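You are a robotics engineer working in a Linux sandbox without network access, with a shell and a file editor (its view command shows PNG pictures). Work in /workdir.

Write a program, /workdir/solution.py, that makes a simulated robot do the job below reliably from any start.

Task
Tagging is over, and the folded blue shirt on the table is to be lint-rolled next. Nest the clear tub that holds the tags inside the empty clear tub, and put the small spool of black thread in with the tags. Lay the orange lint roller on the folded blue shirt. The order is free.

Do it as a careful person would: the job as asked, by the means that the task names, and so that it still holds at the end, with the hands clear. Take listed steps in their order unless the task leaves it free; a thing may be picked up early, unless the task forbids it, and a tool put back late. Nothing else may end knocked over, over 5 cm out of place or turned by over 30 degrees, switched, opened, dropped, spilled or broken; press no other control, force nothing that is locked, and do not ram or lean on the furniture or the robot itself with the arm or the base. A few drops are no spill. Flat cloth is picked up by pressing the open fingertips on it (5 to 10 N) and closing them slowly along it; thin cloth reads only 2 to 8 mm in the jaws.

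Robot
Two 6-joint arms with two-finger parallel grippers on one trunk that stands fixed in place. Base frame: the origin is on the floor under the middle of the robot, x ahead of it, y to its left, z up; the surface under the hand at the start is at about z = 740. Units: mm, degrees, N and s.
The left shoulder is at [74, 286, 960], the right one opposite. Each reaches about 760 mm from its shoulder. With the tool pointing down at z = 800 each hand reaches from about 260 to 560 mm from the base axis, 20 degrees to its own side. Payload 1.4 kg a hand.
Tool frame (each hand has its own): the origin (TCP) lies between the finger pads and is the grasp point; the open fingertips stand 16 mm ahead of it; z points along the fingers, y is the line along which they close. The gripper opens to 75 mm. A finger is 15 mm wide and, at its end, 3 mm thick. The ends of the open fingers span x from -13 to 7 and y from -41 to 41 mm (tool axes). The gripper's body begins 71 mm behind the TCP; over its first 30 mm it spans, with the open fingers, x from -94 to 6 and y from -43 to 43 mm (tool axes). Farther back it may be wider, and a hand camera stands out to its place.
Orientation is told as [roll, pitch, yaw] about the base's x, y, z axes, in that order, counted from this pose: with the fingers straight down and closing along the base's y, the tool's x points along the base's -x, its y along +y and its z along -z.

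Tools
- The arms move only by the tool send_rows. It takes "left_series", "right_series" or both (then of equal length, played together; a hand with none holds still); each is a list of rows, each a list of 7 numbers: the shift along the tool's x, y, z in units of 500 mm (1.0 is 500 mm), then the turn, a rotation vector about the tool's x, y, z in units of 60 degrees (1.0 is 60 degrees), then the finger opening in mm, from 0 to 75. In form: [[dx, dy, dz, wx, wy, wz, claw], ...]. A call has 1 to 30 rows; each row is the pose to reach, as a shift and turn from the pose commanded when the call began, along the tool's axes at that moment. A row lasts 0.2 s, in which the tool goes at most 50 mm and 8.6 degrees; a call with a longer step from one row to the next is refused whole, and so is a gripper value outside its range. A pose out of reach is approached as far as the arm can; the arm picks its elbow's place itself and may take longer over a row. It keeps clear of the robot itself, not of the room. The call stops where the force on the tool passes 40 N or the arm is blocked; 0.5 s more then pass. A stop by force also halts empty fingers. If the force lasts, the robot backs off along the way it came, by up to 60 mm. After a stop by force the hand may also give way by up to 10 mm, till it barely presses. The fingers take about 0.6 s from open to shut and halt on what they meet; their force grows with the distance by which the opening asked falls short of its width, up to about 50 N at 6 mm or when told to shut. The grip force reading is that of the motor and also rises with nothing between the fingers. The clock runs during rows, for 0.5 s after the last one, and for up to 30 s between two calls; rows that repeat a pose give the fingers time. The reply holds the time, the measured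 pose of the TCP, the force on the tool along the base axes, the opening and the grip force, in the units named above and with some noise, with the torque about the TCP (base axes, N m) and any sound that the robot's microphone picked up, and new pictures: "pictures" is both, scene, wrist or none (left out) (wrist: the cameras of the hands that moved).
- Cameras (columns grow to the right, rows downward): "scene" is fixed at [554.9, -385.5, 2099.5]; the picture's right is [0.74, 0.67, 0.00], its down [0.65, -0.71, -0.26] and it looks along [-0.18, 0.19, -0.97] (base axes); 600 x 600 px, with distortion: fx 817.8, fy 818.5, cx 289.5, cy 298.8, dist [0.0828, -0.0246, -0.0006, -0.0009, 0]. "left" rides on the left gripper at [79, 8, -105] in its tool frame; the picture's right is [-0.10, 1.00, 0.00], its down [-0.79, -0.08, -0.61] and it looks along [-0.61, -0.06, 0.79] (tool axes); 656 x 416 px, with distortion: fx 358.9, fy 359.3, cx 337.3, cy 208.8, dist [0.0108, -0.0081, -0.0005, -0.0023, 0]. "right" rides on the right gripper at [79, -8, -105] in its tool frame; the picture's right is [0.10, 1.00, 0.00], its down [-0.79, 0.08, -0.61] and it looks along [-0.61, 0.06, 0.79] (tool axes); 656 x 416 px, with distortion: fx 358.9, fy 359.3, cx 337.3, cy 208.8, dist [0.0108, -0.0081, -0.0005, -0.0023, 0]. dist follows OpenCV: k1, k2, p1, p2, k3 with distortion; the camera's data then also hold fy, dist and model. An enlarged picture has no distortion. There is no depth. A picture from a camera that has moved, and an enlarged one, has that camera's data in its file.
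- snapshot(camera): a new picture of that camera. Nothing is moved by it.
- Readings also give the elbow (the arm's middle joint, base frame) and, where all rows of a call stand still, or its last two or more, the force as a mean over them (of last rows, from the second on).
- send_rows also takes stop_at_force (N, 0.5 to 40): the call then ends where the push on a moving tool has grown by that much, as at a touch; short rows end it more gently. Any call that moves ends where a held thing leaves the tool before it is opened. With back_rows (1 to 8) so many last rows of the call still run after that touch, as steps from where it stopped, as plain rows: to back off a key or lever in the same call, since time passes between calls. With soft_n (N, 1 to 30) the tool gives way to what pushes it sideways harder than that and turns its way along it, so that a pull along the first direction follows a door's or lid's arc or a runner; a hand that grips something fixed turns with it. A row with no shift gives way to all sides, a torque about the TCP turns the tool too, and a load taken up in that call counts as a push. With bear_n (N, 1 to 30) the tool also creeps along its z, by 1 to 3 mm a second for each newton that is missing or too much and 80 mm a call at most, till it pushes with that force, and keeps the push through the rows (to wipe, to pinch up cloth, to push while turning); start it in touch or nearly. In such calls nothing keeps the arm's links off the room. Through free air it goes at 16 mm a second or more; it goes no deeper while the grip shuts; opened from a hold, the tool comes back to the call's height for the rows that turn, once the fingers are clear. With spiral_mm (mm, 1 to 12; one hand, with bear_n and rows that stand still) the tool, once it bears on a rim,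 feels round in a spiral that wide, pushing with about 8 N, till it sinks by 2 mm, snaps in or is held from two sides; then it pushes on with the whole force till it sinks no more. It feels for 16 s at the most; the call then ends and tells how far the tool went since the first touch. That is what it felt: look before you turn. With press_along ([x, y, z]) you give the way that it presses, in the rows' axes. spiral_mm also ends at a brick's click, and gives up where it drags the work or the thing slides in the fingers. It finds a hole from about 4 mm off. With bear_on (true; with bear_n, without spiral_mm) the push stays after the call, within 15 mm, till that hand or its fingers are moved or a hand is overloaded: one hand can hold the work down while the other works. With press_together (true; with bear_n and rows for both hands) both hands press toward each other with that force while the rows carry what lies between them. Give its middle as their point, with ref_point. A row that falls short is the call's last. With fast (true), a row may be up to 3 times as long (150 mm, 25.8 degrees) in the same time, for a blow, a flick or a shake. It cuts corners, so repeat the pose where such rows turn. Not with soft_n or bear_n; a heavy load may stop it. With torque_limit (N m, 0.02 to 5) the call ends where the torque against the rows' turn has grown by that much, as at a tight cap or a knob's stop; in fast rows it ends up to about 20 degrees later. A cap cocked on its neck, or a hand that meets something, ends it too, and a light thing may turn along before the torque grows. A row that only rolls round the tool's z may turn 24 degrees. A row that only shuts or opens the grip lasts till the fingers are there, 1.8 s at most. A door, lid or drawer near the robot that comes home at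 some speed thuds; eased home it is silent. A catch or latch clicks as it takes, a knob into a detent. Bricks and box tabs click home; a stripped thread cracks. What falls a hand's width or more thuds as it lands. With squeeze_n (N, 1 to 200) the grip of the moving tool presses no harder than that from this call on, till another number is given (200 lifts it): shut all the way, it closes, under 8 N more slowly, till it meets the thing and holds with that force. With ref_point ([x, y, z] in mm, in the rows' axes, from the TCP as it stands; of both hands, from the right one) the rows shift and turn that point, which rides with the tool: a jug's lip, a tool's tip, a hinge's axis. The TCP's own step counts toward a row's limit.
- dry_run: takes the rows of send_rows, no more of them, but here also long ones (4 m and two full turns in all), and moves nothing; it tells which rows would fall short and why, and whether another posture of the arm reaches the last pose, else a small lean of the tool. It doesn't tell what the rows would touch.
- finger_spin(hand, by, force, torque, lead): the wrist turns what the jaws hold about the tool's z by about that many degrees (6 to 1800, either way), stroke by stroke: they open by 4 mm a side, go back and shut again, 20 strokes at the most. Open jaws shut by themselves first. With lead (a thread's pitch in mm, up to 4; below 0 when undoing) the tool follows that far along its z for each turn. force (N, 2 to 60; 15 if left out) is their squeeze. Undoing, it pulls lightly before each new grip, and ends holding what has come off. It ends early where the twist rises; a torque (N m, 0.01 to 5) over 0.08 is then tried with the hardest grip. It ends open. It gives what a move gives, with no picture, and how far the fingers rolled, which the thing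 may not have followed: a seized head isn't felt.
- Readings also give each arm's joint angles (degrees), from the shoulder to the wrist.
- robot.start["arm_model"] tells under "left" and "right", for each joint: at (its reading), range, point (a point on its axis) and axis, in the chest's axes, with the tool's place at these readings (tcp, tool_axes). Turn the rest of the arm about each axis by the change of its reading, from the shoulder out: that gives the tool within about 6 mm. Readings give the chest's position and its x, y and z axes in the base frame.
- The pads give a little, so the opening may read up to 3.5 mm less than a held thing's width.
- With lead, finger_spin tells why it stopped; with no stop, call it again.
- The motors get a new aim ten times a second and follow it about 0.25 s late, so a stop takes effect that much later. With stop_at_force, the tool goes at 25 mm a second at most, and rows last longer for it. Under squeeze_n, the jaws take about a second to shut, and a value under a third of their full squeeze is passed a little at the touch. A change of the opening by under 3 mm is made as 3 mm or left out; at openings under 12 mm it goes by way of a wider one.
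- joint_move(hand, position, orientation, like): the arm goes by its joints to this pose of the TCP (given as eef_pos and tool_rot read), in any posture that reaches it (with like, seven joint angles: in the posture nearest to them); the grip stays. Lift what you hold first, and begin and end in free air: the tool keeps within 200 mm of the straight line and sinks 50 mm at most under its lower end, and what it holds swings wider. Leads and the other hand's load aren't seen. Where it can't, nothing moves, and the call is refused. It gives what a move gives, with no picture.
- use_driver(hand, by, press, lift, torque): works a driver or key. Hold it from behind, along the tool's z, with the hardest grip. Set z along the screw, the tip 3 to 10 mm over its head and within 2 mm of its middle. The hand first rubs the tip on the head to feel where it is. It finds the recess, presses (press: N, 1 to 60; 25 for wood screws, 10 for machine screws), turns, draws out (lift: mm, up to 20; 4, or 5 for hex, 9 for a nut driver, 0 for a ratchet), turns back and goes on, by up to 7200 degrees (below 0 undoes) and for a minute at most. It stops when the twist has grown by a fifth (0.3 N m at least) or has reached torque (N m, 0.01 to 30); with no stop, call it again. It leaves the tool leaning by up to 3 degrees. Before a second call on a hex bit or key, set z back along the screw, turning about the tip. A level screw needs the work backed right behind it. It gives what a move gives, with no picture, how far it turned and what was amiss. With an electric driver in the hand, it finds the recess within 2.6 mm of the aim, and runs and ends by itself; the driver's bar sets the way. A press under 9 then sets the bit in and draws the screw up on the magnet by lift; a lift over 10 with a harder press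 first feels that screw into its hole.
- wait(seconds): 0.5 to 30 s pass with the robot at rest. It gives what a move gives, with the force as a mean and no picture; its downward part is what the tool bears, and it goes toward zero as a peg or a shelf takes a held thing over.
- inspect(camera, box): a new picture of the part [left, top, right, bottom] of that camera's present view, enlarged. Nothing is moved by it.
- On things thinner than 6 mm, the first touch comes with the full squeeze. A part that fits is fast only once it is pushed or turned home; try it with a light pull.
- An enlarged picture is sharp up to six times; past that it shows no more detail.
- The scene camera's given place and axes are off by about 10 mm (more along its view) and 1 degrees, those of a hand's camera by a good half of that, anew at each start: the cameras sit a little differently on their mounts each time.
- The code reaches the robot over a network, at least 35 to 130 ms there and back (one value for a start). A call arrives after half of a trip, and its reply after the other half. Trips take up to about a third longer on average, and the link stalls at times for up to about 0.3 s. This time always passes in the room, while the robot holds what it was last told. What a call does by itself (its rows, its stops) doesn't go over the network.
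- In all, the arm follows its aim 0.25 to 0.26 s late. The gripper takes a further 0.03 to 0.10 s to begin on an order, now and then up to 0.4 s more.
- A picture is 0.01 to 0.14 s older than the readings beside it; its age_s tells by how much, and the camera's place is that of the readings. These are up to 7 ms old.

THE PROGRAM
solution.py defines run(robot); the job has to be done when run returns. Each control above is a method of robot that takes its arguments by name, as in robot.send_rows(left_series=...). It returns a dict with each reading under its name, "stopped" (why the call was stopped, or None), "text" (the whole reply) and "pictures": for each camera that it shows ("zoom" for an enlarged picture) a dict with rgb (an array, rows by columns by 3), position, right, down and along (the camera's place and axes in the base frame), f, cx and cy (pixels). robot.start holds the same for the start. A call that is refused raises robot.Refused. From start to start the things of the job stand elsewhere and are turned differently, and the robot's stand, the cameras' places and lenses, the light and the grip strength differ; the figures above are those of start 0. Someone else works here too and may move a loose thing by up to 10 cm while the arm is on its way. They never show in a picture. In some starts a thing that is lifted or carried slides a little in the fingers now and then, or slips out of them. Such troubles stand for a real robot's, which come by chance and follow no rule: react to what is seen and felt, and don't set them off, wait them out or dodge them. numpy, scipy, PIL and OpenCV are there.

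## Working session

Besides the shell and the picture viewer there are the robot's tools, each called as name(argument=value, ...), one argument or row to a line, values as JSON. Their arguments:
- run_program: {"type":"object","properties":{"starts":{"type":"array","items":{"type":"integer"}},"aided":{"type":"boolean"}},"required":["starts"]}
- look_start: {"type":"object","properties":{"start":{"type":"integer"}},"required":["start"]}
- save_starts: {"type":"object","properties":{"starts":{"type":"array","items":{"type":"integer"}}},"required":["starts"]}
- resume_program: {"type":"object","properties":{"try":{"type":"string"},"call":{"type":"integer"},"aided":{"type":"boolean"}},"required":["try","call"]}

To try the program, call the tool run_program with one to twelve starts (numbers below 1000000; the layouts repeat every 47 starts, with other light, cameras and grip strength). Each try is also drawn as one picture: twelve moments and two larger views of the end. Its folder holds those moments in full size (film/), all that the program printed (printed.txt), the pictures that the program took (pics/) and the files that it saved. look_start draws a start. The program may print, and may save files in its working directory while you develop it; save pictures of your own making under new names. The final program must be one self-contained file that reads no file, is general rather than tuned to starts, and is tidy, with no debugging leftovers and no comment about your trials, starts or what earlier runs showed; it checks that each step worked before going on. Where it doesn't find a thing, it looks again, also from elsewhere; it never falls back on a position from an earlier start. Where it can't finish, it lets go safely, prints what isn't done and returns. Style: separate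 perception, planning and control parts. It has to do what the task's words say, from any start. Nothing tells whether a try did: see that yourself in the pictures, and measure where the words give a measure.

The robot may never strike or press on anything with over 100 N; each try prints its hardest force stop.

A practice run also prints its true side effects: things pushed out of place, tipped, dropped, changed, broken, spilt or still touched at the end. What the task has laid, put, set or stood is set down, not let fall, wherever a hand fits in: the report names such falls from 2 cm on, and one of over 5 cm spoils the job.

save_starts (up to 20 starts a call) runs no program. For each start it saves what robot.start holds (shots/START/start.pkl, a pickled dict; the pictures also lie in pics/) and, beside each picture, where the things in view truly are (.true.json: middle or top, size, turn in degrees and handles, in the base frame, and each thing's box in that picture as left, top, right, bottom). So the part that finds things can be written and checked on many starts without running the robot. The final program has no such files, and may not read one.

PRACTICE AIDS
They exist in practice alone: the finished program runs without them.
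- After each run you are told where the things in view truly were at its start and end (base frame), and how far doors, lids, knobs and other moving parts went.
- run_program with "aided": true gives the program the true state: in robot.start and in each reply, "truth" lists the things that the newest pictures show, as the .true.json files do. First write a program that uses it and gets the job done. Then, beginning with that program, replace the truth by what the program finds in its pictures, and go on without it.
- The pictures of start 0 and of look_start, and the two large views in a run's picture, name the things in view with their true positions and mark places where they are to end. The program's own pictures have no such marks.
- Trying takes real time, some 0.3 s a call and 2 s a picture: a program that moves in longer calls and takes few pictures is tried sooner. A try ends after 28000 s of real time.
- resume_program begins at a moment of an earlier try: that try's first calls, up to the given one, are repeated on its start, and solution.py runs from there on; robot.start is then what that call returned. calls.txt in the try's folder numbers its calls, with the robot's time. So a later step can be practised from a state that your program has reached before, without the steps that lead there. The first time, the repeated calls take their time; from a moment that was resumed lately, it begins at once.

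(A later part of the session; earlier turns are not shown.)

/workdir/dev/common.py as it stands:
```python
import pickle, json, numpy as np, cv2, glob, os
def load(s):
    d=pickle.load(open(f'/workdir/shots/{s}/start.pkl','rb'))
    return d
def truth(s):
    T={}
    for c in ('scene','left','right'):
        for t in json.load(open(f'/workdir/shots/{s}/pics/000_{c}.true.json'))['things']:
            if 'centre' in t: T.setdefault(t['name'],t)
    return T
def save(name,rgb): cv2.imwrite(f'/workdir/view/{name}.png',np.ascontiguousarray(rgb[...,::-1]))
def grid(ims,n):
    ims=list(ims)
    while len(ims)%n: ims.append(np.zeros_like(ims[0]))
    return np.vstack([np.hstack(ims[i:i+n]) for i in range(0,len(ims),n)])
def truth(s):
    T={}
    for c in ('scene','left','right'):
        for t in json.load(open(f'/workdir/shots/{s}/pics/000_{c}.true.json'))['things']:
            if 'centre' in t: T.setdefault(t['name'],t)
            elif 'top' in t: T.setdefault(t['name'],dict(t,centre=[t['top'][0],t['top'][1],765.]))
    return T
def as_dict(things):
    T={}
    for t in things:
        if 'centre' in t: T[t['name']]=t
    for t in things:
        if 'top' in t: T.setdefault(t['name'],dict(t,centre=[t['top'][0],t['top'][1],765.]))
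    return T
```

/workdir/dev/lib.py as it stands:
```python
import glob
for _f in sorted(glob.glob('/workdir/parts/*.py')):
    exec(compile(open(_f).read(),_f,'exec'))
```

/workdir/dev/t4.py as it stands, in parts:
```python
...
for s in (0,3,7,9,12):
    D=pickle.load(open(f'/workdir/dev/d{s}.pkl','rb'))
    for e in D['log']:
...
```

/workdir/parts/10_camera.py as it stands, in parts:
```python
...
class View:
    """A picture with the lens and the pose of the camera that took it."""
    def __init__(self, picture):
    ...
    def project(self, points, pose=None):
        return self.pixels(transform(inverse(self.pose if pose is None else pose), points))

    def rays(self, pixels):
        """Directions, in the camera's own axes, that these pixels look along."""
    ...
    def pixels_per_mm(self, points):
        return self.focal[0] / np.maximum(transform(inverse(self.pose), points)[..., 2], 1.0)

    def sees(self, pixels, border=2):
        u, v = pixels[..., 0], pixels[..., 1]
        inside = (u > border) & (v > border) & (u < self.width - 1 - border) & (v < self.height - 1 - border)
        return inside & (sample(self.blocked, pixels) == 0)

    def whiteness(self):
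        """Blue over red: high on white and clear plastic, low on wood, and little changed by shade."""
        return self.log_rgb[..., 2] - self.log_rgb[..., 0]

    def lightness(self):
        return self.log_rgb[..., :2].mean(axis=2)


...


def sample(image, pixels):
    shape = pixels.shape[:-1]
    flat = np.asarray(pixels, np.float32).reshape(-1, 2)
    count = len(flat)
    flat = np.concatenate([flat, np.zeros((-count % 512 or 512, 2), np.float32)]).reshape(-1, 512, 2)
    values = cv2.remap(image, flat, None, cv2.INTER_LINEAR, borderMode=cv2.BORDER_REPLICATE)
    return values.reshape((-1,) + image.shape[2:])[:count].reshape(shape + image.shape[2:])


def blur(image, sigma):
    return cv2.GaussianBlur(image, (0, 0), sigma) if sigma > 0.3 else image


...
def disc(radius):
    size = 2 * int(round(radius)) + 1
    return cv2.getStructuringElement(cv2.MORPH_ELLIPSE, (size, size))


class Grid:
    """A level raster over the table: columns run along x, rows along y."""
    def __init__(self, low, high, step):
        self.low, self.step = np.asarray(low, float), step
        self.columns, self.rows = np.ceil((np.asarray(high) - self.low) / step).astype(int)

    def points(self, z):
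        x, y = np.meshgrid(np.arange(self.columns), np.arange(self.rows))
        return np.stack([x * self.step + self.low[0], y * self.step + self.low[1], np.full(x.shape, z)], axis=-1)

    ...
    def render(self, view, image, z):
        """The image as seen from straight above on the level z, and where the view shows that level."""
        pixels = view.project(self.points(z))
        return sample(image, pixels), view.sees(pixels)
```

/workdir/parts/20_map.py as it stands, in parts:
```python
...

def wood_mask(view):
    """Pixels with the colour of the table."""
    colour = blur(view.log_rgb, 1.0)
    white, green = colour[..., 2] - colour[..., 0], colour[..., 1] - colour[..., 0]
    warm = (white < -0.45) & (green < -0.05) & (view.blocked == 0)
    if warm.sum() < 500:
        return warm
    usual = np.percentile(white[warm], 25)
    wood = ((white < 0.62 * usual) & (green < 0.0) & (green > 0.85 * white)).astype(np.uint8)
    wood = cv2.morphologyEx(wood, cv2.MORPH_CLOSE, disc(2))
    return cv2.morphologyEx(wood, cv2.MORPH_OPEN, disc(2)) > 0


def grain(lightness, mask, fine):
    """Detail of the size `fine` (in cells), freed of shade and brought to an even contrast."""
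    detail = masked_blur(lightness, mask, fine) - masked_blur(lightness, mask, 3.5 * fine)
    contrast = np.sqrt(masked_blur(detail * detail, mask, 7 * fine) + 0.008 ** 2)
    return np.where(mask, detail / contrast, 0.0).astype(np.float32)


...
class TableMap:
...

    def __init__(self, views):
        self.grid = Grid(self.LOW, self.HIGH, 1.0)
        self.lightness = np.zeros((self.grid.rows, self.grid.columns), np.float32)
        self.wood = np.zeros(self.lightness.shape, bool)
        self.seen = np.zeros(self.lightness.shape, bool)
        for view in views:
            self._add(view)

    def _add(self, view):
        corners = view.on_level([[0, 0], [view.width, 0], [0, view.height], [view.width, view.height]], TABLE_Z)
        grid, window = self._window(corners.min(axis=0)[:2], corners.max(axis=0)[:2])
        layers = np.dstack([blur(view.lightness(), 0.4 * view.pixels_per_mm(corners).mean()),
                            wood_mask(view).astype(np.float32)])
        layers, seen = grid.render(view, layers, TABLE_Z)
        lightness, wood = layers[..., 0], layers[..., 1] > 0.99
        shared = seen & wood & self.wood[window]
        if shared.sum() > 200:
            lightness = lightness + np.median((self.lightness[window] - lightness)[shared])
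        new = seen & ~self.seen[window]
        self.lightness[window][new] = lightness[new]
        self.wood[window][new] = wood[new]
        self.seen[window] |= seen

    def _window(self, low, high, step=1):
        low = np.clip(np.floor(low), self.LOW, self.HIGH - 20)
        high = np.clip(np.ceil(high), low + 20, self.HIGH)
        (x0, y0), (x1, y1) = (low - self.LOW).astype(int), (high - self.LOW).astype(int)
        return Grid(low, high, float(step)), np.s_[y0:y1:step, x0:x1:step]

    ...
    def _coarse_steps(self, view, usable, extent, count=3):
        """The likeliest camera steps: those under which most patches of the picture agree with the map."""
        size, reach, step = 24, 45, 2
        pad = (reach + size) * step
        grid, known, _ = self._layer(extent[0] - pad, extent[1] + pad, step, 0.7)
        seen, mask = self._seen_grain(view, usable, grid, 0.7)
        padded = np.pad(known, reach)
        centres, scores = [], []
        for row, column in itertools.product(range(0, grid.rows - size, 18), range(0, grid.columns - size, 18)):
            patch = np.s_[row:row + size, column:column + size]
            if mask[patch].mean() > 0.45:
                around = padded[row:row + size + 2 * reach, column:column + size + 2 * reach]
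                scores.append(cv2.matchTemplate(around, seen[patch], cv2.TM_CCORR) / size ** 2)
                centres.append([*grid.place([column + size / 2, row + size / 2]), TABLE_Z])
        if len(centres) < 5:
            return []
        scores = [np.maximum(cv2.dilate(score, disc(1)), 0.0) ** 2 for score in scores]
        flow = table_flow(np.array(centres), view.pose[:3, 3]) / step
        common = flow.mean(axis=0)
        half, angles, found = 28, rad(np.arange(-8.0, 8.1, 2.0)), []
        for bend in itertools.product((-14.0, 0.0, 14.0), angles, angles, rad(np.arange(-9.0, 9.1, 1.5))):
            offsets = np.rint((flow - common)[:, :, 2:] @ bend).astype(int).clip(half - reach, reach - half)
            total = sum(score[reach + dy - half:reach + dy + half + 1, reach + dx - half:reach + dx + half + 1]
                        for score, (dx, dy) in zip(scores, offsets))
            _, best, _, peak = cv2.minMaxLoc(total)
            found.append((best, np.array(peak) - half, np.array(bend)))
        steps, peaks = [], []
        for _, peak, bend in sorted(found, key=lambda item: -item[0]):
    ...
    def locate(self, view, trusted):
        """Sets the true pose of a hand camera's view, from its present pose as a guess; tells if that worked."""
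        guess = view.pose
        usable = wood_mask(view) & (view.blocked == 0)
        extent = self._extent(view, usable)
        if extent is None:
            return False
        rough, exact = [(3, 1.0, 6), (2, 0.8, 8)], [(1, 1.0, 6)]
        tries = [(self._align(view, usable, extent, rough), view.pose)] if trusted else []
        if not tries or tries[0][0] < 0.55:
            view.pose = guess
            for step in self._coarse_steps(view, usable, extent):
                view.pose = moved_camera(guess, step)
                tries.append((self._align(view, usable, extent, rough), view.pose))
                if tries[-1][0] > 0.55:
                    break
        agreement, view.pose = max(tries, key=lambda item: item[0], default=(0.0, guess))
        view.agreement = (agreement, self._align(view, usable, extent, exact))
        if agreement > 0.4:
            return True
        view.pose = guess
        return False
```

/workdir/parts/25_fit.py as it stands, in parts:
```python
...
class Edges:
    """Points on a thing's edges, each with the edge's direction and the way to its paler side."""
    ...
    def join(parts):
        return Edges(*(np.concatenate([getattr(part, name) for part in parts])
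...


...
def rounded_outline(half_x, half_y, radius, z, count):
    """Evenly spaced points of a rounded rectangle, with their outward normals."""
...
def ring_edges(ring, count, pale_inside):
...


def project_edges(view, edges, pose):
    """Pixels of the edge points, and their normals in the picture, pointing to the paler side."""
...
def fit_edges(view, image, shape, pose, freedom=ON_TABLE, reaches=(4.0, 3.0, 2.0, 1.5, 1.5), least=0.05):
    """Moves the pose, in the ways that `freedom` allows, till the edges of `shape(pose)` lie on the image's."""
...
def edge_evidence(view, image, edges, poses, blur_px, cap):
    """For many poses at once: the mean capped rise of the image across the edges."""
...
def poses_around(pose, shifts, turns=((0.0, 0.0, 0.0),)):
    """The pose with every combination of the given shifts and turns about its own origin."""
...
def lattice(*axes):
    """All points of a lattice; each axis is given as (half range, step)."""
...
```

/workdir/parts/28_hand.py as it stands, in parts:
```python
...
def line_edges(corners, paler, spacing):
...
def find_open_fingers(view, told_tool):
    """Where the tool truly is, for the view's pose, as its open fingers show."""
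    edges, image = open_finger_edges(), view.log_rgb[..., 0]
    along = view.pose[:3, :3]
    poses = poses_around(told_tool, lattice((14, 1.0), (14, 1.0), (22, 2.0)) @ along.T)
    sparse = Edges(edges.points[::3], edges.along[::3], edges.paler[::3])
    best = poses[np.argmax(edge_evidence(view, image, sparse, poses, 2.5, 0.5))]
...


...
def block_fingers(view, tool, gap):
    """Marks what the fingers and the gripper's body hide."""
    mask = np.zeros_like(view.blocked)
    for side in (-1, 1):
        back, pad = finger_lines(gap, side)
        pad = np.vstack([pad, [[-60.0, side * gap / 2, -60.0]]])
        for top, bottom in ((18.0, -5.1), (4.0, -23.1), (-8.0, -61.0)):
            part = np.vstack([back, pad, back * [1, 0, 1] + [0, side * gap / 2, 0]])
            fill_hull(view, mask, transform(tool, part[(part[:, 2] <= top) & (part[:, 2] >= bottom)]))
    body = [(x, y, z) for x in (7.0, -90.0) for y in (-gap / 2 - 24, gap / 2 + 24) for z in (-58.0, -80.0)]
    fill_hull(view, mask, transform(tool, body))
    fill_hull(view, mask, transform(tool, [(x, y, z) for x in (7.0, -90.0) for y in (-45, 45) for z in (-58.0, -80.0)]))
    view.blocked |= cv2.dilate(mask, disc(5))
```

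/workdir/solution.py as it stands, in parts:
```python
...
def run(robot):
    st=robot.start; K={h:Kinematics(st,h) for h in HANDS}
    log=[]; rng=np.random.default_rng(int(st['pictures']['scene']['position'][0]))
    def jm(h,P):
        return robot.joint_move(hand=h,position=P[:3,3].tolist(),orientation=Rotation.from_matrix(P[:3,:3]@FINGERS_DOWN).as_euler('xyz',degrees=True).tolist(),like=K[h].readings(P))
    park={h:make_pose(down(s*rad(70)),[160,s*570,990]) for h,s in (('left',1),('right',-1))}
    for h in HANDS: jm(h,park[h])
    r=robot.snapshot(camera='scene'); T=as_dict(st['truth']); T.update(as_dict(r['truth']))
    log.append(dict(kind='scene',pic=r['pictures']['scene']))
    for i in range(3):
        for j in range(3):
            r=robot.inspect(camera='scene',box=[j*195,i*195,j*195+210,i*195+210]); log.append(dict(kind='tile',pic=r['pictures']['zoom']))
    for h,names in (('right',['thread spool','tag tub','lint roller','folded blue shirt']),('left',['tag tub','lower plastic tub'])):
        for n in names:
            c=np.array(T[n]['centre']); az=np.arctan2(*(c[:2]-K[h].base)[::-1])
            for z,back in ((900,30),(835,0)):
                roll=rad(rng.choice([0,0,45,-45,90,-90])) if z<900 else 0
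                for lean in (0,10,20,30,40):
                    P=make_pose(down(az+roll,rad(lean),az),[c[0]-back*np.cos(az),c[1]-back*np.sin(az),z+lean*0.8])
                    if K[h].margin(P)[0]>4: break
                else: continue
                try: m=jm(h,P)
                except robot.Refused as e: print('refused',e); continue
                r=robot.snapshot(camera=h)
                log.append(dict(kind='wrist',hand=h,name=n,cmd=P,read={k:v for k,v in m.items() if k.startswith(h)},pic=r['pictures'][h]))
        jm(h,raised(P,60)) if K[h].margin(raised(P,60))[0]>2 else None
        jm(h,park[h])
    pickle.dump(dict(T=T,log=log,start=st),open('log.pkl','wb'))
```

View /workdir/view/a.png

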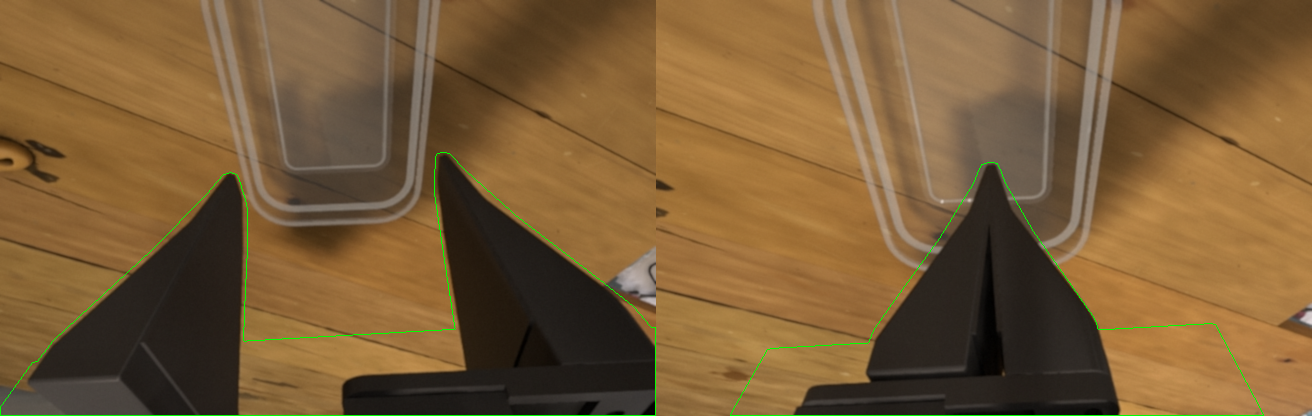

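```bash
cd /workdir
python3 - <<'E'
import re
p='/workdir/parts/28_hand.py'; s=open(p).read()
s=s.replace('''    rough = fit_edges(view, blur(image, 0.7), lambda _: edges, best, FREE[:, :3], (2.0, 1.5, 1.0), 0.12)
    return fit_edges(view, blur(image, 0.7), lambda _: edges, rough.pose, FREE, (1.0, 1.0, 1.0), 0.12)
''','''    return fit_edges(view, blur(image, 0.7), lambda _: edges, best, FREE[:, :3], (2.0, 1.5, 1.0, 1.0), 0.12)
''').replace("cv2.dilate(mask, disc(4))","cv2.dilate(mask, disc(5))").replace("for z in (-54.0, -80.0)","for z in (-58.0, -80.0)").replace("for z in (-56.0, -80.0)","for z in (-58.0, -80.0)")
open(p,'w').write(s)
p='/workdir/parts/10_camera.py'; s=open(p).read()
s=s.replace('''

def sample(image, pixels):''','''

def stitch(pictures):
    """One large view from enlarged parts of the same camera's picture."""
    parts = [View(picture) for picture in pictures]
    focal = np.mean([part.focal[0] for part in parts])
    spans = np.array([part.rays([[0, 0], [part.width - 1, part.height - 1]])[:, :2] * focal for part in parts])
    low, high = np.floor(spans[:, 0].min(axis=0)), np.ceil(spans[:, 1].max(axis=0))
    size = tuple(int(value) for value in high - low + 1)
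    total, weights = np.zeros(size[::-1] + (3,), np.float32), np.zeros(size[::-1], np.float32)
    for part in parts:
        scale = focal / part.focal[0]
        warp = np.hstack([scale * np.eye(2), (-scale * part.centre - low)[:, None]])
        inside = np.pad(np.ones((part.height - 4, part.width - 4), np.uint8), 2)
        weight = cv2.warpAffine(cv2.distanceTransform(inside, cv2.DIST_L1, 3), warp, size)
        total += weight[..., None] * cv2.warpAffine(part.rgb.astype(np.float32), warp, size, flags=cv2.INTER_CUBIC)
        weights += weight
    rgb = np.clip(total / np.maximum(weights, 1e-6)[..., None], 0, 255).astype(np.uint8)
    whole = View(dict(pictures[0], rgb=rgb, f=focal, cx=-low[0], cy=-low[1]))
    whole.blocked[weights < 0.5] = 1
    return whole


def sample(image, pixels):''')
open(p,'w').write(s)
E
cat > dev/t7.py <<'E'
import sys,time; sys.path.insert(0,'/workdir/dev')
from common import *
from lib import *
np.set_printoptions(precision=2,suppress=True,linewidth=200)
for s in range(0,40,2):
    d=load(s); T=truth(s); row=[]
    for c in ('scene','left','right'):
        v=View(d['pictures'][c]); w=wood_mask(v); m=np.median(v.log_rgb[w],axis=0) if w.any() else np.zeros(3); row.append(np.array([m[0],m[1]-m[0],m[2]-m[0]]))
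    v=View(d['pictures']['scene']); m=row[0]
    def col(P):
        c=np.median(sample(v.log_rgb,v.project(np.array(P,float)+lattice((10,2),(10,2),(0,1)))),axis=0); return np.array([c[0]-m[0],c[1]-c[0]-m[1],c[2]-c[0]-m[2]])
    sh=T['folded blue shirt']; k=np.array(sh['corners']); p=0.6*k[2]+0.15*k[3]+0.25*k[0]
    fl=v.log_rgb[(~wood_mask(v))&(v.rgb[...,1]>110)&(v.rgb[...,1]<200)]; fl=np.median(np.stack([fl[:,1]-fl[:,0]-m[1],fl[:,2]-fl[:,0]-m[2]],1),axis=0)
    print(s,*row,'shirt',col(p),'floor',fl)
D=pickle.load(open(f'/workdir/dev/d12.pkl','rb'))
t=time.time(); v=stitch([e['pic'] for e in D['log'] if e['kind']=='tile']); print(time.time()-t,v.rgb.shape)
save('a',cv2.resize(v.rgb,None,fx=.5,fy=.5,interpolation=cv2.INTER_AREA))
E
python3 dev/t7.py
```

```text
0 [ 5.04 -0.29 -0.8 ] [ 5.   -0.3  -0.86] [ 5.   -0.27 -0.77] shirt [-0.57  0.34  0.9 ] floor [0.2  0.62]
2 [ 5.18 -0.29 -0.77] [ 5.23 -0.24 -0.73] [ 5.1  -0.26 -0.76] shirt [-0.33  0.34  0.92] floor [0.19 0.59]
4 [ 5.15 -0.21 -0.63] [ 5.25 -0.26 -0.74] [ 5.37 -0.18 -0.61] shirt [-1.58  0.32  1.24] floor [0.19 0.57]
6 [ 5.21 -0.24 -0.72] [ 5.43 -0.26 -0.75] [ 5.13 -0.25 -0.74] shirt [-0.94  0.33  0.88] floor [0.2  0.61]
8 [ 5.29 -0.15 -0.57] [ 5.22 -0.13 -0.56] [ 5.34 -0.17 -0.62] shirt [-0.29  0.33  0.88] floor [0.19 0.58]
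10 [ 5.03 -0.22 -0.69] [ 5.2  -0.24 -0.76] [ 5.14 -0.24 -0.73] shirt [-0.42  0.34  0.9 ] floor [0.2  0.59]
12 [ 5.33 -0.47 -1.04] [ 5.06 -0.18 -0.63] [ 5.11 -0.2  -0.65] shirt [-0.31  0.34  0.89] floor [0.18 0.58]
14 [ 5.27 -0.21 -0.66] [ 5.37 -0.25 -0.78] [ 5.46 -0.25 -0.74] shirt [-0.29  0.33  0.88] floor [0.18 0.59]
16 [ 5.13 -0.22 -0.69] [ 5.21 -0.24 -0.74] [ 5.12 -0.2  -0.68] shirt [-0.23  0.35  0.92] floor [0.2  0.62]
18 [ 5.09 -0.23 -0.67] [ 5.2  -0.24 -0.69] [ 5.1  -0.22 -0.68] shirt [-1.57  0.35  1.27] floor [0.21 0.63]
20 [ 5.06 -0.24 -0.69] [ 5.26 -0.29 -0.79] [ 5.06 -0.23 -0.69] shirt [-1.58  0.34  1.26] floor [0.2 0.6]
22 [ 5.16 -0.19 -0.61] [ 5.28 -0.2  -0.69] [ 5.24 -0.19 -0.66] shirt [-0.27  0.34  0.88] floor [0.2  0.58]
24 [ 5.15 -0.2  -0.66] [ 5.16 -0.2  -0.68] [ 5.21 -0.21 -0.72] shirt [-0.61  0.2   0.65] floor [0.19 0.6 ]
26 [ 5.05 -0.2  -0.64] [ 5.16 -0.22 -0.72] [ 5.09 -0.2  -0.68] shirt [-0.32  0.35  0.91] floor [0.19 0.59]
28 [ 5.11 -0.2  -0.65] [ 5.15 -0.2  -0.7 ] [ 5.02 -0.25 -0.75] shirt [-1.7   0.34  1.11] floor [0.21 0.59]
30 [ 5.2  -0.23 -0.68] [ 5.23 -0.25 -0.75] [ 5.25 -0.27 -0.76] shirt [-0.73  0.19  0.63] floor [0.19 0.58]
32 [ 5.08 -0.2  -0.66] [ 5.12 -0.19 -0.74] [ 5.2  -0.21 -0.72] shirt [-0.27  0.36  0.92] floor [0.2 0.6]
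34 [ 5.03 -0.21 -0.65] [ 5.04 -0.28 -0.78] [ 4.9  -0.23 -0.69] shirt [-2.03  0.21  0.69] floor [0.2  0.62]
36 [ 5.2  -0.26 -0.76] [ 5.29 -0.23 -0.73] [ 5.09 -0.22 -0.72] shirt [-0.21  0.35  0.92] floor [0.19 0.62]
38 [ 5.04 -0.26 -0.73] [ 5.06 -0.23 -0.76] [ 5.02 -0.25 -0.75] shirt [-0.62  0.34  0.91] floor [0.21 0.61]
0.4291045665740967 (1714, 1714, 3)
```

View /workdir/view/a.png

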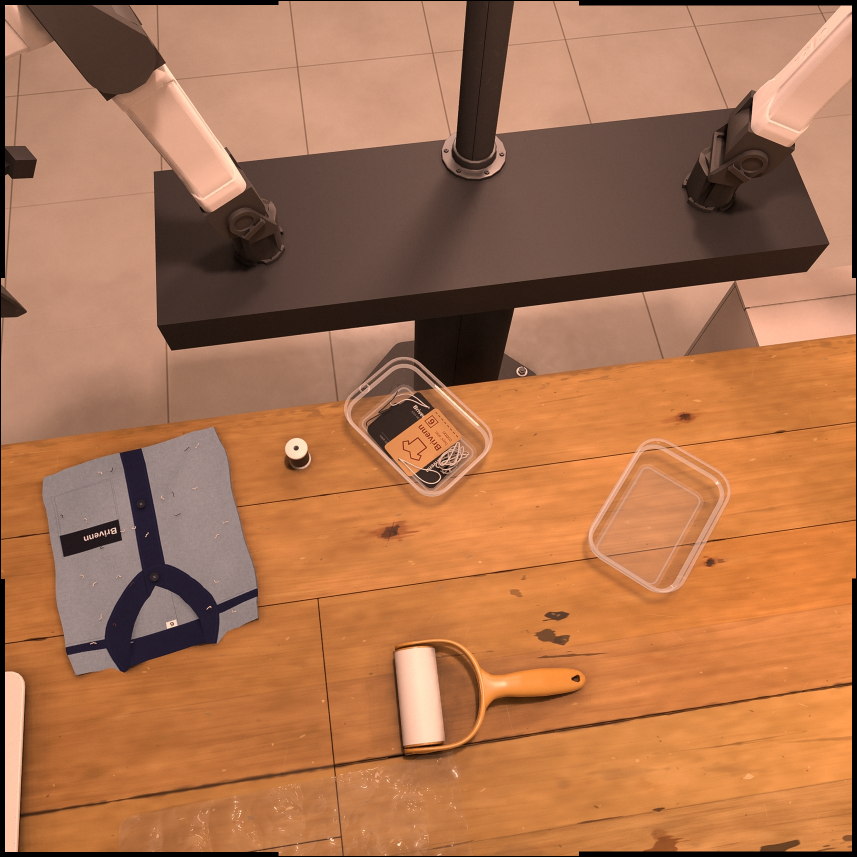

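```bash
cd /workdir; python3 - <<'E'
p='/workdir/parts/10_camera.py'; s=open(p).read()
s=s.replace('''    def whiteness(self):''','''    def balanced(self, cast):
        self.log_rgb = self.log_rgb - np.asarray(cast, np.float32)
        return self

    def whiteness(self):''')
s=s.replace('''        return self.log_rgb[..., :2].mean(axis=2)
''','''        return self.log_rgb[..., :2].mean(axis=2)

    def paleness(self):
        """The weakest colour channel: high only on white."""
        return self.log_rgb.min(axis=2)

    def redness(self):
        return np.ascontiguousarray(self.log_rgb[..., 0])
''')
open(p,'w').write(s)
p='/workdir/parts/20_map.py'; s=open(p).read()
a=s.index('def wood_mask'); b=s.index('def grain')
s=s[:a]+'''WOOD = np.array([5.15, 4.93, 4.47])     # the table's log colour under neutral light


def colour_cast(view):
    """What to take off a camera's log colours so that the table, the warmest large area in view, gets its own."""
    colours = blur(view.log_rgb, 1.0)[::3, ::3][view.blocked[::3, ::3] == 0]
    colours = colours[colours[:, 0] > 4.0]
    white = colours[:, 2] - colours[:, 0]
    usual = np.percentile(white, 15)
    for _ in range(5):
        usual = np.median(white[np.abs(white - usual) < 0.15])
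    wood = colours[np.abs(white - usual) < 0.15]
    return np.median(wood[:, 0]) + np.median(wood - wood[:, :1], axis=0) - WOOD


def wood_mask(view):
    colour = blur(view.log_rgb, 1.0)
    white, green = colour[..., 2] - colour[..., 0], colour[..., 1] - colour[..., 0]
    wood = ((white < -0.42) & (green < -0.02) & (green > 0.85 * white)).astype(np.uint8)
    wood = cv2.morphologyEx(wood, cv2.MORPH_CLOSE, disc(2))
    return (cv2.morphologyEx(wood, cv2.MORPH_OPEN, disc(2)) > 0) & (view.blocked == 0)


'''+s[b:]
s=s.replace('''    def __init__(self, views):
        self.grid = Grid(self.LOW, self.HIGH, 1.0)
        self.lightness = np.zeros((self.grid.rows, self.grid.columns), np.float32)
        self.wood = np.zeros(self.lightness.shape, bool)
        self.seen = np.zeros(self.lightness.shape, bool)
        for view in views:
            self._add(view)
''','''    def __init__(self, view):
        self.grid = Grid(self.LOW, self.HIGH, 1.0)
        scale = view.focal[0] / (view.pose[2, 3] - TABLE_Z)
        layers = np.dstack([blur(view.lightness(), 0.4 * scale), wood_mask(view).astype(np.float32)])
        layers, seen = self.grid.render(view, layers, TABLE_Z)
        self.lightness = np.ascontiguousarray(layers[..., 0])
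        self.wood = seen & (layers[..., 1] > 0.99)
''')
a=s.index('    def _add(self, view):'); b=s.index('    def _window(')
s=s[:a]+s[b:]
s=s.replace("usable = wood_mask(view) & (view.blocked == 0)","usable = wood_mask(view)")
s=s.replace("size, reach, step = 24, 45, 2","size, reach, step = 24, 58, 2").replace("half, angles, found = 28,","half, angles, found = 42,")
open(p,'w').write(s)
p='/workdir/parts/28_hand.py'; s=open(p).read()
s=s.replace("view.log_rgb[..., 0]","view.redness()")
open(p,'w').write(s)
E
cat > parts/30_things.py <<'E'

# ======================================================================================
# Perception: the things of the job
# ======================================================================================

def cylinder_edges(radius, low, high, eye, spacing, pale_inside=True, rims="outline"):
    """The outline of a cylinder about z as seen from `eye`, or its side lines with the rims that face the eye."""
    sign = 1.0 if pale_inside else -1.0
    bearing, spread = np.arctan2(eye[1], eye[0]), np.arccos(min(radius / max(np.hypot(*eye[:2]), 1e-6), 1.0))
    parts = []
    for angle in (bearing - spread, bearing + spread) if spread > 0 and high - low > 2 * spacing else ():
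        outward = np.array([np.cos(angle), np.sin(angle), 0.0])
        parts.append(line_edges(radius * outward + np.outer([low + 1, high - 1], UP), -sign * outward, spacing))
    angles = np.linspace(0, 2 * np.pi, int(2 * np.pi * radius / spacing), endpoint=False)
    outward = np.stack([np.cos(angles), np.sin(angles), 0 * angles], axis=1)
    side_shows = np.abs(wrap(angles - bearing)) < spread
    for z, facing in ((low, -1.0), (high, 1.0)):
        cap_shows = facing * (eye[2] - z) > 0
        keep = {"outline": side_shows != cap_shows, "facing": side_shows, "none": side_shows & False}[rims]
        inward = np.where(side_shows[:, None], -facing * UP, -outward)
        parts.append(Edges((radius * outward + z * UP)[keep], np.cross(UP, outward)[keep], sign * inward[keep]))
    return Edges.join(parts)


def eye_in(pose, view):
    return transform(inverse(pose), view.pose[:3, 3])


def match_shape(layers, kernels, grid, half_size, yaws, count, spacing):
    """The places and turns at which kernels, given as functions of (x, y), best match the rendered layers."""
    cells = int(half_size / grid.step)
    x, y = np.meshgrid(*[np.arange(-cells, cells + 1) * grid.step] * 2)
    best, best_yaw = np.full(layers[0].shape, -np.inf, np.float32), np.zeros(layers[0].shape)
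    for yaw in yaws:
        along, across = x * np.cos(yaw) + y * np.sin(yaw), y * np.cos(yaw) - x * np.sin(yaw)
        score = sum(cv2.filter2D(layer, -1, kernel(along, across).astype(np.float32), borderType=cv2.BORDER_CONSTANT)
                    for layer, kernel in zip(layers, kernels))
        best_yaw[score > best] = yaw
        best = np.maximum(best, score)
    found = []
    for _ in range(count):
        _, score, _, cell = cv2.minMaxLoc(best)
        found.append((*grid.place(cell), best_yaw[cell[::-1]]))
        cv2.circle(best, cell, int(spacing / grid.step), -1e9, -1)
    return found


def contrast(bright, dark):
    return bright / bright.sum() - dark / dark.sum()


def rounded_distance(x, y, half_x, half_y, radius):
    dx, dy = np.abs(x) - half_x + radius, np.abs(y) - half_y + radius
    return np.hypot(np.maximum(dx, 0), np.maximum(dy, 0)) + np.minimum(np.maximum(dx, dy), 0) - radius


def level_layer(view, image, grid, z, low, high):
    """The image on the level z, scaled so that `low` to `high` becomes 0 to 1."""
    scale = view.focal[0] / (view.pose[2, 3] - z)
    layer, seen = grid.render(view, blur(image, 0.35 * grid.step * scale), z)
    return (np.clip((layer - low) / (high - low), 0.0, 1.0) * seen).astype(np.float32)


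def settle(view, image, shape, pose, shifts, turns, blur_mm, cap):
    """The pose near the given one whose edges the image bears out best."""
    edges = shape(pose)
    skip = max(1, len(edges.points) // 110)
    sparse = Edges(edges.points[::skip], edges.along[::skip], edges.paler[::skip])
    poses = poses_around(pose, shifts, turns)
    blur_px = max(1.0, blur_mm * float(view.pixels_per_mm(pose[:3, 3])))
    return poses[np.argmax(edge_evidence(view, image, sparse, poses, blur_px, cap))]


def level_shifts(half, step):
    return lattice((half, step), (half, step), (0, 1))


def yaw_turns(half_degrees, step_degrees):
    return rad(lattice((0, 1), (0, 1), (half_degrees, step_degrees)))


class Tub:
    """Origin under the middle of the base; x across, y along the tub. Rings: half x, half y, corner radius, z."""

    FLANGE_OUT, FLANGE_IN = (62.5, 89.5, 30.9, 51.0), (58.1, 85.2, 26.2, 49.5)
    LEDGE_OUT, LEDGE_IN = (59.7, 86.8, 28.2, 36.6), (54.1, 81.2, 22.3, 35.0)
    BASE = (45.5, 72.5, 14.0, 1.0)
    HEIGHT, NESTED_RISE, TAGS_Z = 51.0, 15.0, 8.0
    EDGES = Edges.join([ring_edges(ring, 71, pale_inside) for ring, pale_inside in
                        ((FLANGE_OUT, True), (FLANGE_IN, False), (LEDGE_OUT, True), (LEDGE_IN, False))])

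    @staticmethod
    def shape(_):
        return Tub.EDGES

    @staticmethod
    def fit(view, pose, span=6.0, freedom=FREE):
        image = view.whiteness()
        pose = settle(view, image, Tub.shape, pose, level_shifts(span, 1.5), yaw_turns(3, 1.5), 0.9, 0.12)
        image = blur(image, 0.7)
        rough = fit_edges(view, image, Tub.shape, pose, ON_TABLE, (2.5, 2.0))
        return fit_edges(view, image, Tub.shape, rough.pose, freedom, (2.5, 2.0, 2.0, 1.5, 1.5))

    @staticmethod
    def search(view, grid):
        def band(outer, inner):
            def kernel(x, y):
                off = np.abs(rounded_distance(x, y, *((np.array(outer) + inner)[:3] / 2)))
                return contrast(np.exp(-(off / 2.5) ** 2), np.exp(-(off / 8.0) ** 2))
            return kernel

        layers = [level_layer(view, view.whiteness(), grid, TABLE_Z + z, -0.75, -0.15) for z in (50.0, 36.0)]
        kernels = [band(Tub.FLANGE_OUT, Tub.FLANGE_IN), band(Tub.LEDGE_OUT, Tub.LEDGE_IN)]
        places = match_shape(layers, kernels, grid, 115, rad(np.arange(0, 180, 4.0)), 5, 60)
        return [Tub.fit(view, flat_pose(*place), 9.0, UPRIGHT) for place in places]

    @staticmethod
    def dark_share(view, pose):
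        """How much of the tub's floor is covered by black tags."""
        pixels = view.project(transform(pose, lattice((36, 2), (62, 2), (0, 1)) + Tub.TAGS_Z * UP))
        colours = sample(view.log_rgb, pixels)[view.sees(pixels)]
        return float(np.mean((colours[:, 0] < 4.45) & (colours[:, 2] - colours[:, 0] > -0.2))) if len(colours) else 0.0

    @staticmethod
    def body():
        return np.vstack([rounded_outline(*ring, 36)[0] for ring in (Tub.FLANGE_OUT, Tub.LEDGE_OUT, Tub.BASE)])


class Spool:
    """Origin in its middle; z along its axis."""

    RADIUS, HALF, FLANGE, THREAD, HOLE = 14.0, 21.3, 2.2, 12.2, 3.4

    @staticmethod
    def standing(x, y, floor=TABLE_Z):
        return flat_pose(x, y, 0.0, floor + Spool.HALF)

    @staticmethod
    def lying(x, y, yaw, floor=TABLE_Z):
        return flat_pose(x, y, yaw, floor + Spool.RADIUS) @ make_pose(turn([0.0, np.pi / 2, 0.0]))

    @staticmethod
    def stands(pose):
        return abs(pose[2, 2]) > 0.7

    @staticmethod
    def edges(view, pose):
        eye, inner = eye_in(pose, view), Spool.HALF - Spool.FLANGE
        parts = [cylinder_edges(Spool.RADIUS, low, high, eye, 1.8)
                 for low, high in ((inner, Spool.HALF), (-Spool.HALF, -inner))]
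        parts.append(cylinder_edges(Spool.THREAD, -inner, inner, eye, 2.5, False, "none"))
        if abs(unit(eye)[2]) > 0.5:
            parts.append(ring_edges((Spool.HOLE,) * 3 + (np.sign(eye[2]) * Spool.HALF,), 14, False))
        edges = Edges.join(parts)
        sight = edges.points[:, None] + np.arange(1.0, 60.0, 0.7)[:, None] * unit(eye - edges.points)[:, None]
        radial, axial = np.hypot(sight[..., 0], sight[..., 1]), np.abs(sight[..., 2])
        solid = (axial < Spool.HALF - 0.1) & (radial < np.where(axial > inner, Spool.RADIUS - 0.1, Spool.THREAD - 0.3))
        shows = ~solid.any(axis=1)
        return Edges(edges.points[shows], edges.along[shows], edges.paler[shows])

    @staticmethod
    def fit(view, pose, span=6.0, freedom=UPRIGHT):
        def shape(at):
            return Spool.edges(view, at)

        image = view.paleness()
        turns = yaw_turns(0, 1) if Spool.stands(pose) else yaw_turns(12, 4)
        pose = settle(view, image, shape, pose, level_shifts(span, 1.0), turns, 0.8, 0.4)
        return fit_edges(view, blur(image, 0.7), shape, pose, freedom, (2.0, 1.5, 1.5, 1.0), 0.12)

    @staticmethod
    def search(view, grid):
        def top(x, y):
            r = np.hypot(x, y)
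            return contrast((r > 5) & (r < 12.5), (r > 15.5) & (r < 20)) + 0.5 * contrast((r > 5) & (r < 8), r < 3)

        def thread(x, y):
            return contrast((np.abs(x) < 17) & (np.abs(y) < 10), rounded_distance(x, y, 28, 22, 6) < 0)

        def flanges(x, y):
            return contrast((np.abs(np.abs(x) - 21) < 3) & (np.abs(y) < 12), rounded_distance(x, y, 30, 22, 6) < 0)

        pale = level_layer(view, view.paleness(), grid, TABLE_Z + 2 * Spool.HALF, 4.0, 5.3)
        poses = [Spool.standing(x, y) for x, y, _ in match_shape([pale], [top], grid, 22, [0.0], 8, 25)]
        layers = [level_layer(view, image, grid, TABLE_Z + Spool.RADIUS, *span)
                  for image, span in ((view.redness(), (4.7, 4.0)), (view.paleness(), (4.5, 5.2)))]
        places = match_shape(layers, [thread, flanges], grid, 38, rad(np.arange(0, 180, 15.0)), 6, 30)
        return [Spool.fit(view, pose, 6.0, ON_TABLE) for pose in poses + [Spool.lying(*place) for place in places]]

    @staticmethod
    def body():
        return np.vstack([rounded_outline(*[Spool.RADIUS] * 3, z, 10)[0] for z in (-Spool.HALF, 0.0, Spool.HALF)])


class Roller:
    """As it lies: origin on the table under the middle of the roll; x toward the handle."""

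    RADIUS, HALF_ROLL, MIDDLE, SLOPE = 23.5, 51.5, 85.0, rad(5.9)
    HANDLE = np.array([[84, 14.5], [90, 12.4], [98, 11.9], [118, 13.2], [146, 14.8], [172, 13.0], [186, 9.5], [192, 4]])
    FORK = np.array([[0, 56.5], [21, 56.5], [34, 55.0], [48, 49.5], [59, 39.0], [67, 24.5], [71, 8.0]])
    ROLL = make_pose(turn([np.pi / 2, 0.0, 0.0]), (0.0, 0.0, RADIUS))

    @staticmethod
    def on_axis(x, y):
        return np.stack(np.broadcast_arrays(x, y, Roller.RADIUS - np.tan(Roller.SLOPE) * np.asarray(x)), axis=-1)

    @staticmethod
    def roll_edges(view, pose):
        eye = eye_in(pose @ Roller.ROLL, view)
        edges = cylinder_edges(Roller.RADIUS, -Roller.HALF_ROLL, Roller.HALF_ROLL, eye, 2.0, rims="facing")
        rotation = Roller.ROLL[:3, :3]
        return Edges(transform(Roller.ROLL, edges.points), edges.along @ rotation.T, edges.paler @ rotation.T)

    @staticmethod
    def handle_edges():
        return Edges.join([line_edges(Roller.on_axis(Roller.HANDLE[:, 0], side * Roller.HANDLE[:, 1]),
                                      [0.0, -side, 0.0], 2.0) for side in (-1, 1)])

    @staticmethod
    def handle_evidence(view, pose):
        """How clearly a handle's outline shows where this pose would have it."""
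        edges, scale = Roller.handle_edges(), float(view.pixels_per_mm(pose[:3, 3]))
        pixels, normals = project_edges(view, edges, pose)
        colours = sample(blur(view.log_rgb, 0.5 * scale), pixels[:, None] + normals[:, None] * scale * np.arange(-4, 4.1)[:, None])
        step = np.linalg.norm(colours[:, 2:] - colours[:, :-2], axis=-1).max(axis=1)
        visible = view.sees(pixels)
        return float(np.minimum(step[visible], 0.3).mean()) if visible.mean() > 0.3 else 0.08

    @staticmethod
    def fit(view, pose, span=6.0, freedom=UPRIGHT):
        def shape(at):
            return Roller.roll_edges(view, at)

        image = view.paleness()
        pose = settle(view, image, shape, pose, level_shifts(span, 1.5), yaw_turns(6, 2), 1.2, 0.3)
        return fit_edges(view, blur(image, 0.7), shape, pose, freedom, (3.0, 2.5, 2.0, 1.5), 0.08)

    @staticmethod
    def search(view, grid):
        def roll(x, y):
            return contrast((np.abs(x) < 20) & (np.abs(y) < 48), rounded_distance(x, y, 36, 62, 8) < 0)

        pale = level_layer(view, view.paleness(), grid, TABLE_Z + Roller.RADIUS + 6, 4.6, 5.3)
        fits = []
        for place in match_shape([pale], [roll], grid, 72, rad(np.arange(0, 180, 7.5)), 5, 40):
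            fit = Roller.fit(view, flat_pose(*place), 9.0, ON_TABLE)
            fit.pose = max((fit.pose, fit.pose @ flat_pose(0, 0, np.pi, 0)), key=lambda at: Roller.handle_evidence(view, at))
            fits.append(fit)
        return fits

    @staticmethod
    def body():
        roll = np.vstack([rounded_outline(*[Roller.RADIUS] * 3, z, 10)[0] for z in np.linspace(-59, 59, 7)])
        frame = [Roller.on_axis(line[:, 0], side * line[:, 1]) + lift * UP
                 for line in (Roller.HANDLE, Roller.FORK) for side in (-1, 1) for lift in (0.0, 10.0)]
        return np.vstack([transform(Roller.ROLL, roll)] + frame)


@dataclass
class Shirt:
    outline: np.ndarray
    whole: bool

    TOP = TABLE_Z + 4.0

    def depth_of(self, points):
        """How far inside the outline each point lies."""
        outline = self.outline.astype(np.float32)
        return np.array([cv2.pointPolygonTest(outline, (float(x), float(y)), True) for x, y in points[:, :2]])

    def middle(self):
        moments = cv2.moments(self.outline.astype(np.float32))
        return np.array([moments["m10"], moments["m01"]]) / moments["m00"]

    @staticmethod
    def search(view, grid):
        """The large blue patch with dark trim that has the most table round it."""
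        layers, seen = grid.render(view, np.dstack([blur(view.log_rgb, 1.5), wood_mask(view).astype(np.float32)]), Shirt.TOP)
        white, green = layers[..., 2] - layers[..., 0], layers[..., 1] - layers[..., 0]
        blue = (seen & (white > 0.11) & (green < 0.24)).astype(np.uint8)
        blue = cv2.morphologyEx(cv2.morphologyEx(blue, cv2.MORPH_OPEN, disc(2)), cv2.MORPH_CLOSE, disc(14 / grid.step))
        best, best_wood = None, 0.3
        for contour in cv2.findContours(blue, cv2.RETR_EXTERNAL, cv2.CHAIN_APPROX_SIMPLE)[0]:
            hull = cv2.convexHull(contour)
            if not 25000 < cv2.contourArea(hull) * grid.step ** 2 < 80000:
                continue
            patch = cv2.fillConvexPoly(np.zeros_like(blue), hull, 1)
            around = cv2.dilate(patch, disc(16 / grid.step)) > patch
            wood = float(np.mean(layers[..., 3][around & seen] > 0.5))
            if wood > best_wood and np.mean(white[patch > 0] > 0.38) > 0.04:
                best, best_wood = Shirt(grid.place(hull[:, 0]), bool(seen[around].mean() > 0.9)), wood
        return best

E
cat > dev/t8.py <<'E'
import sys,time; sys.path.insert(0,'/workdir/dev')
from common import *
from lib import *
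np.set_printoptions(precision=1,suppress=True,linewidth=200)
def draw(im,v,P,c):
    for p in v.project(P): cv2.circle(im,(int(p[0]*16),int(p[1]*16)),12,c,-1,cv2.LINE_AA,4)
if __name__=='__main__':
  ims=[]
  for s in (0,3,7,9,12):
    D=pickle.load(open(f'/workdir/dev/d{s}.pkl','rb')); T=D['T']
    v=stitch([e['pic'] for e in D['log'] if e['kind']=='tile']); v.balanced(colour_cast(v))
    g=Grid([50,-800],[950,750],2.0); print('start',s)
    def rep(n,fits,t,ref):
        print(n,'%.1fs'%(time.time()-t),ref,[(f.pose[:3,3].round().tolist(),int(np.degrees(yaw_of(f.pose))),round(float(f.share),2)) for f in sorted(fits,key=lambda f:-f.share)[:3]])
    t=time.time(); F=Tub.search(v,g); rep('tub',F,t,[T[n]['centre'][:2] for n in ('tag tub','lower plastic tub')]); print([round(Tub.dark_share(v,f.pose),2) for f in F[:2]])
    t=time.time(); F=Spool.search(v,g); rep('spool',F,t,T['thread spool']['centre'])
    t=time.time(); F=Roller.search(v,g); rep('roller',F,t,(T['lint roller']['centre'],T['lint roller']['yaw']-90)); R=max(F,key=lambda f:f.share).pose
    print(Roller.handle_evidence(v,R),Roller.handle_evidence(v,R@flat_pose(0,0,np.pi,0)))
    t=time.time(); S=Shirt.search(v,g); print('shirt',S.middle(),S.whole,T['folded blue shirt']['centre'],time.time()-t)
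    for e in D['log']:
        if e['kind']=='wrist' and e['name']=='lint roller' and len(ims)<6:
            w=View(e['pic']); w.pose=e['pose']; w.balanced(colour_cast(w)); f=Roller.fit(w,R); print('  wrist roller',f.pose[:3,3]-R[:3,3],np.degrees(yaw_of(f.pose)-yaw_of(R)).round(1),f.share,f.in_view)
            im=w.rgb.copy(); draw(im,w,transform(f.pose,Roller.roll_edges(w,f.pose).points[::2]),(255,0,0)); draw(im,w,transform(f.pose,Roller.handle_edges().points[::2]),(0,255,0))
            for side in (-1,1): draw(im,w,transform(f.pose,Roller.on_axis(Roller.FORK[:,0],side*Roller.FORK[:,1])+[0,0,10]),(0,0,255))
            ims.append(im)
  save('a',grid(ims,2))
E
python3 dev/t8.py
```

```text
start 0
tub 1.1s [[369.0, -82.0], [417.0, 193.0]] [([383.0, -117.0, 721.0], 88, 0.87), ([427.0, 158.0, 720.0], 118, 0.63), ([323.0, -115.0, 720.0], 88, 0.31)]
[0.0, 0.34]
spool 2.5s [317.0, -341.0, 761.0] [([337.0, -378.0, 761.0], 0, 0.92), ([314.0, -541.0, 754.0], 98, 0.35), ([521.0, -550.0, 754.0], 73, 0.3)]
roller 1.3s ([576.0, -113.0, 763.0], -269.0) [([595.0, -232.0, 740.0], 92, 0.92), ([437.0, 509.0, 740.0], 91, 0.51), ([234.0, 346.0, 740.0], -179, 0.41)]
0.2928789258003235 0.07671017199754715
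shirt [ 421.6 -510.9] False [403.0, -481.0, 742.0] 0.10533905029296875
  wrist roller [ 0.  -0.3 -1.4] -0.2 1.0 0.4823529411764706
  wrist roller [ 0.  -0.5 -0.1] -0.2 0.7440476190476191 1.0
start 3
tub 1.1s [[360.0, 197.0], [171.0, 471.0]] [([173.0, 470.0, 739.0], 11, 0.77), ([357.0, 191.0, 739.0], 35, 0.6), ([634.0, 116.0, 742.0], 144, 0.16)]
[0.0, 0.35]
spool 2.5s [467.0, 74.0, 761.0] [([462.0, 65.0, 761.0], 0, 0.98), ([585.0, -52.0, 754.0], 137, 0.31), ([707.0, -38.0, 754.0], 55, 0.31)]
roller 1.3s ([487.0, 467.0, 763.0], -230.0) [([542.0, 392.0, 740.0], 128, 0.98), ([522.0, 375.0, 740.0], 128, 0.47), ([567.0, 412.0, 740.0], 128, 0.41)]
0.28056076169013977 0.07850000262260437
shirt [657.8  42.3] True [660.0, 51.0, 742.0] 0.09393167495727539
start 7
tub 1.1s [[426.0, -126.0], [412.0, 87.0]] [([419.0, 91.0, 740.0], 28, 0.86), ([434.0, -122.0, 736.0], 72, 0.8), ([373.0, -102.0, 737.0], 72, 0.27)]
[0.0, 0.33]
spool 2.5s [311.0, -366.0, 761.0] [([319.0, -363.0, 761.0], 0, 0.98), ([347.0, -548.0, 754.0], 98, 0.3), ([544.0, -557.0, 754.0], 68, 0.24)]
roller 1.4s ([716.0, -126.0, 763.0], 59.0) [([679.0, -194.0, 740.0], 58, 0.97), ([275.0, 389.0, 740.0], 0, 0.42), ([642.0, -688.0, 740.0], 90, 0.38)]
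0.27277806401252747 0.07639695703983307
shirt [ 465.4 -526.5] True [453.0, -531.0, 742.0] 0.10460972785949707
start 9
tub 1.2s [[398.0, -80.0], [540.0, 156.0]] [([540.0, 142.0, 751.0], 31, 0.82), ([394.0, -93.0, 753.0], 95, 0.74), ([330.0, -99.0, 753.0], 95, 0.25)]
[0.0, 0.32]
spool 2.6s [339.0, -184.0, 761.0] [([332.0, -198.0, 761.0], 0, 0.97), ([342.0, -73.0, 754.0], 7, 0.35), ([327.0, -517.0, 754.0], 94, 0.3)]
roller 1.4s ([517.0, -240.0, 763.0], -180.0) [([600.0, -259.0, 740.0], 179, 0.99), ([600.0, -236.0, 740.0], 179, 0.52), ([212.0, 412.0, 740.0], 89, 0.41)]
0.2633224427700043 0.06895948201417923
shirt [ 447.7 -501.9] True [453.0, -481.0, 742.0] 0.0941002368927002
  wrist roller [-1.   0.7  1.5] -0.4 0.9464285714285714 1.0
  wrist roller [-3.8 -1.4  4.5] -0.2 0.7857142857142857 1.0
start 12
tub 1.1s [[309.0, -130.0], [467.0, 143.0]] [([318.0, -136.0, 741.0], 125, 0.91), ([475.0, 138.0, 739.0], 47, 0.85), ([492.0, -438.0, 755.0], 12, 0.13)]
[0.0, 0.29]
spool 2.5s [318.0, -285.0, 761.0] [([326.0, -292.0, 761.0], 0, 0.89), ([378.0, -127.0, 754.0], 162, 0.4), ([301.0, -507.0, 754.0], 95, 0.32)]
roller 1.4s ([634.0, -90.0, 763.0], 88.0) [([639.0, -181.0, 740.0], 88, 0.94), ([180.0, -171.0, 740.0], 0, 0.42), ([234.0, 381.0, 740.0], 179, 0.38)]
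0.29904595017433167 0.07466559112071991
shirt [ 415.4 -489. ] True [403.0, -481.0, 742.0] 0.0744929313659668
  wrist roller [-6. -6.  0.] -6.0 0.0 0.0
  wrist roller [2.2 0.1 1.1] -0.0 0.9777777777777777 0.26785714285714285
```

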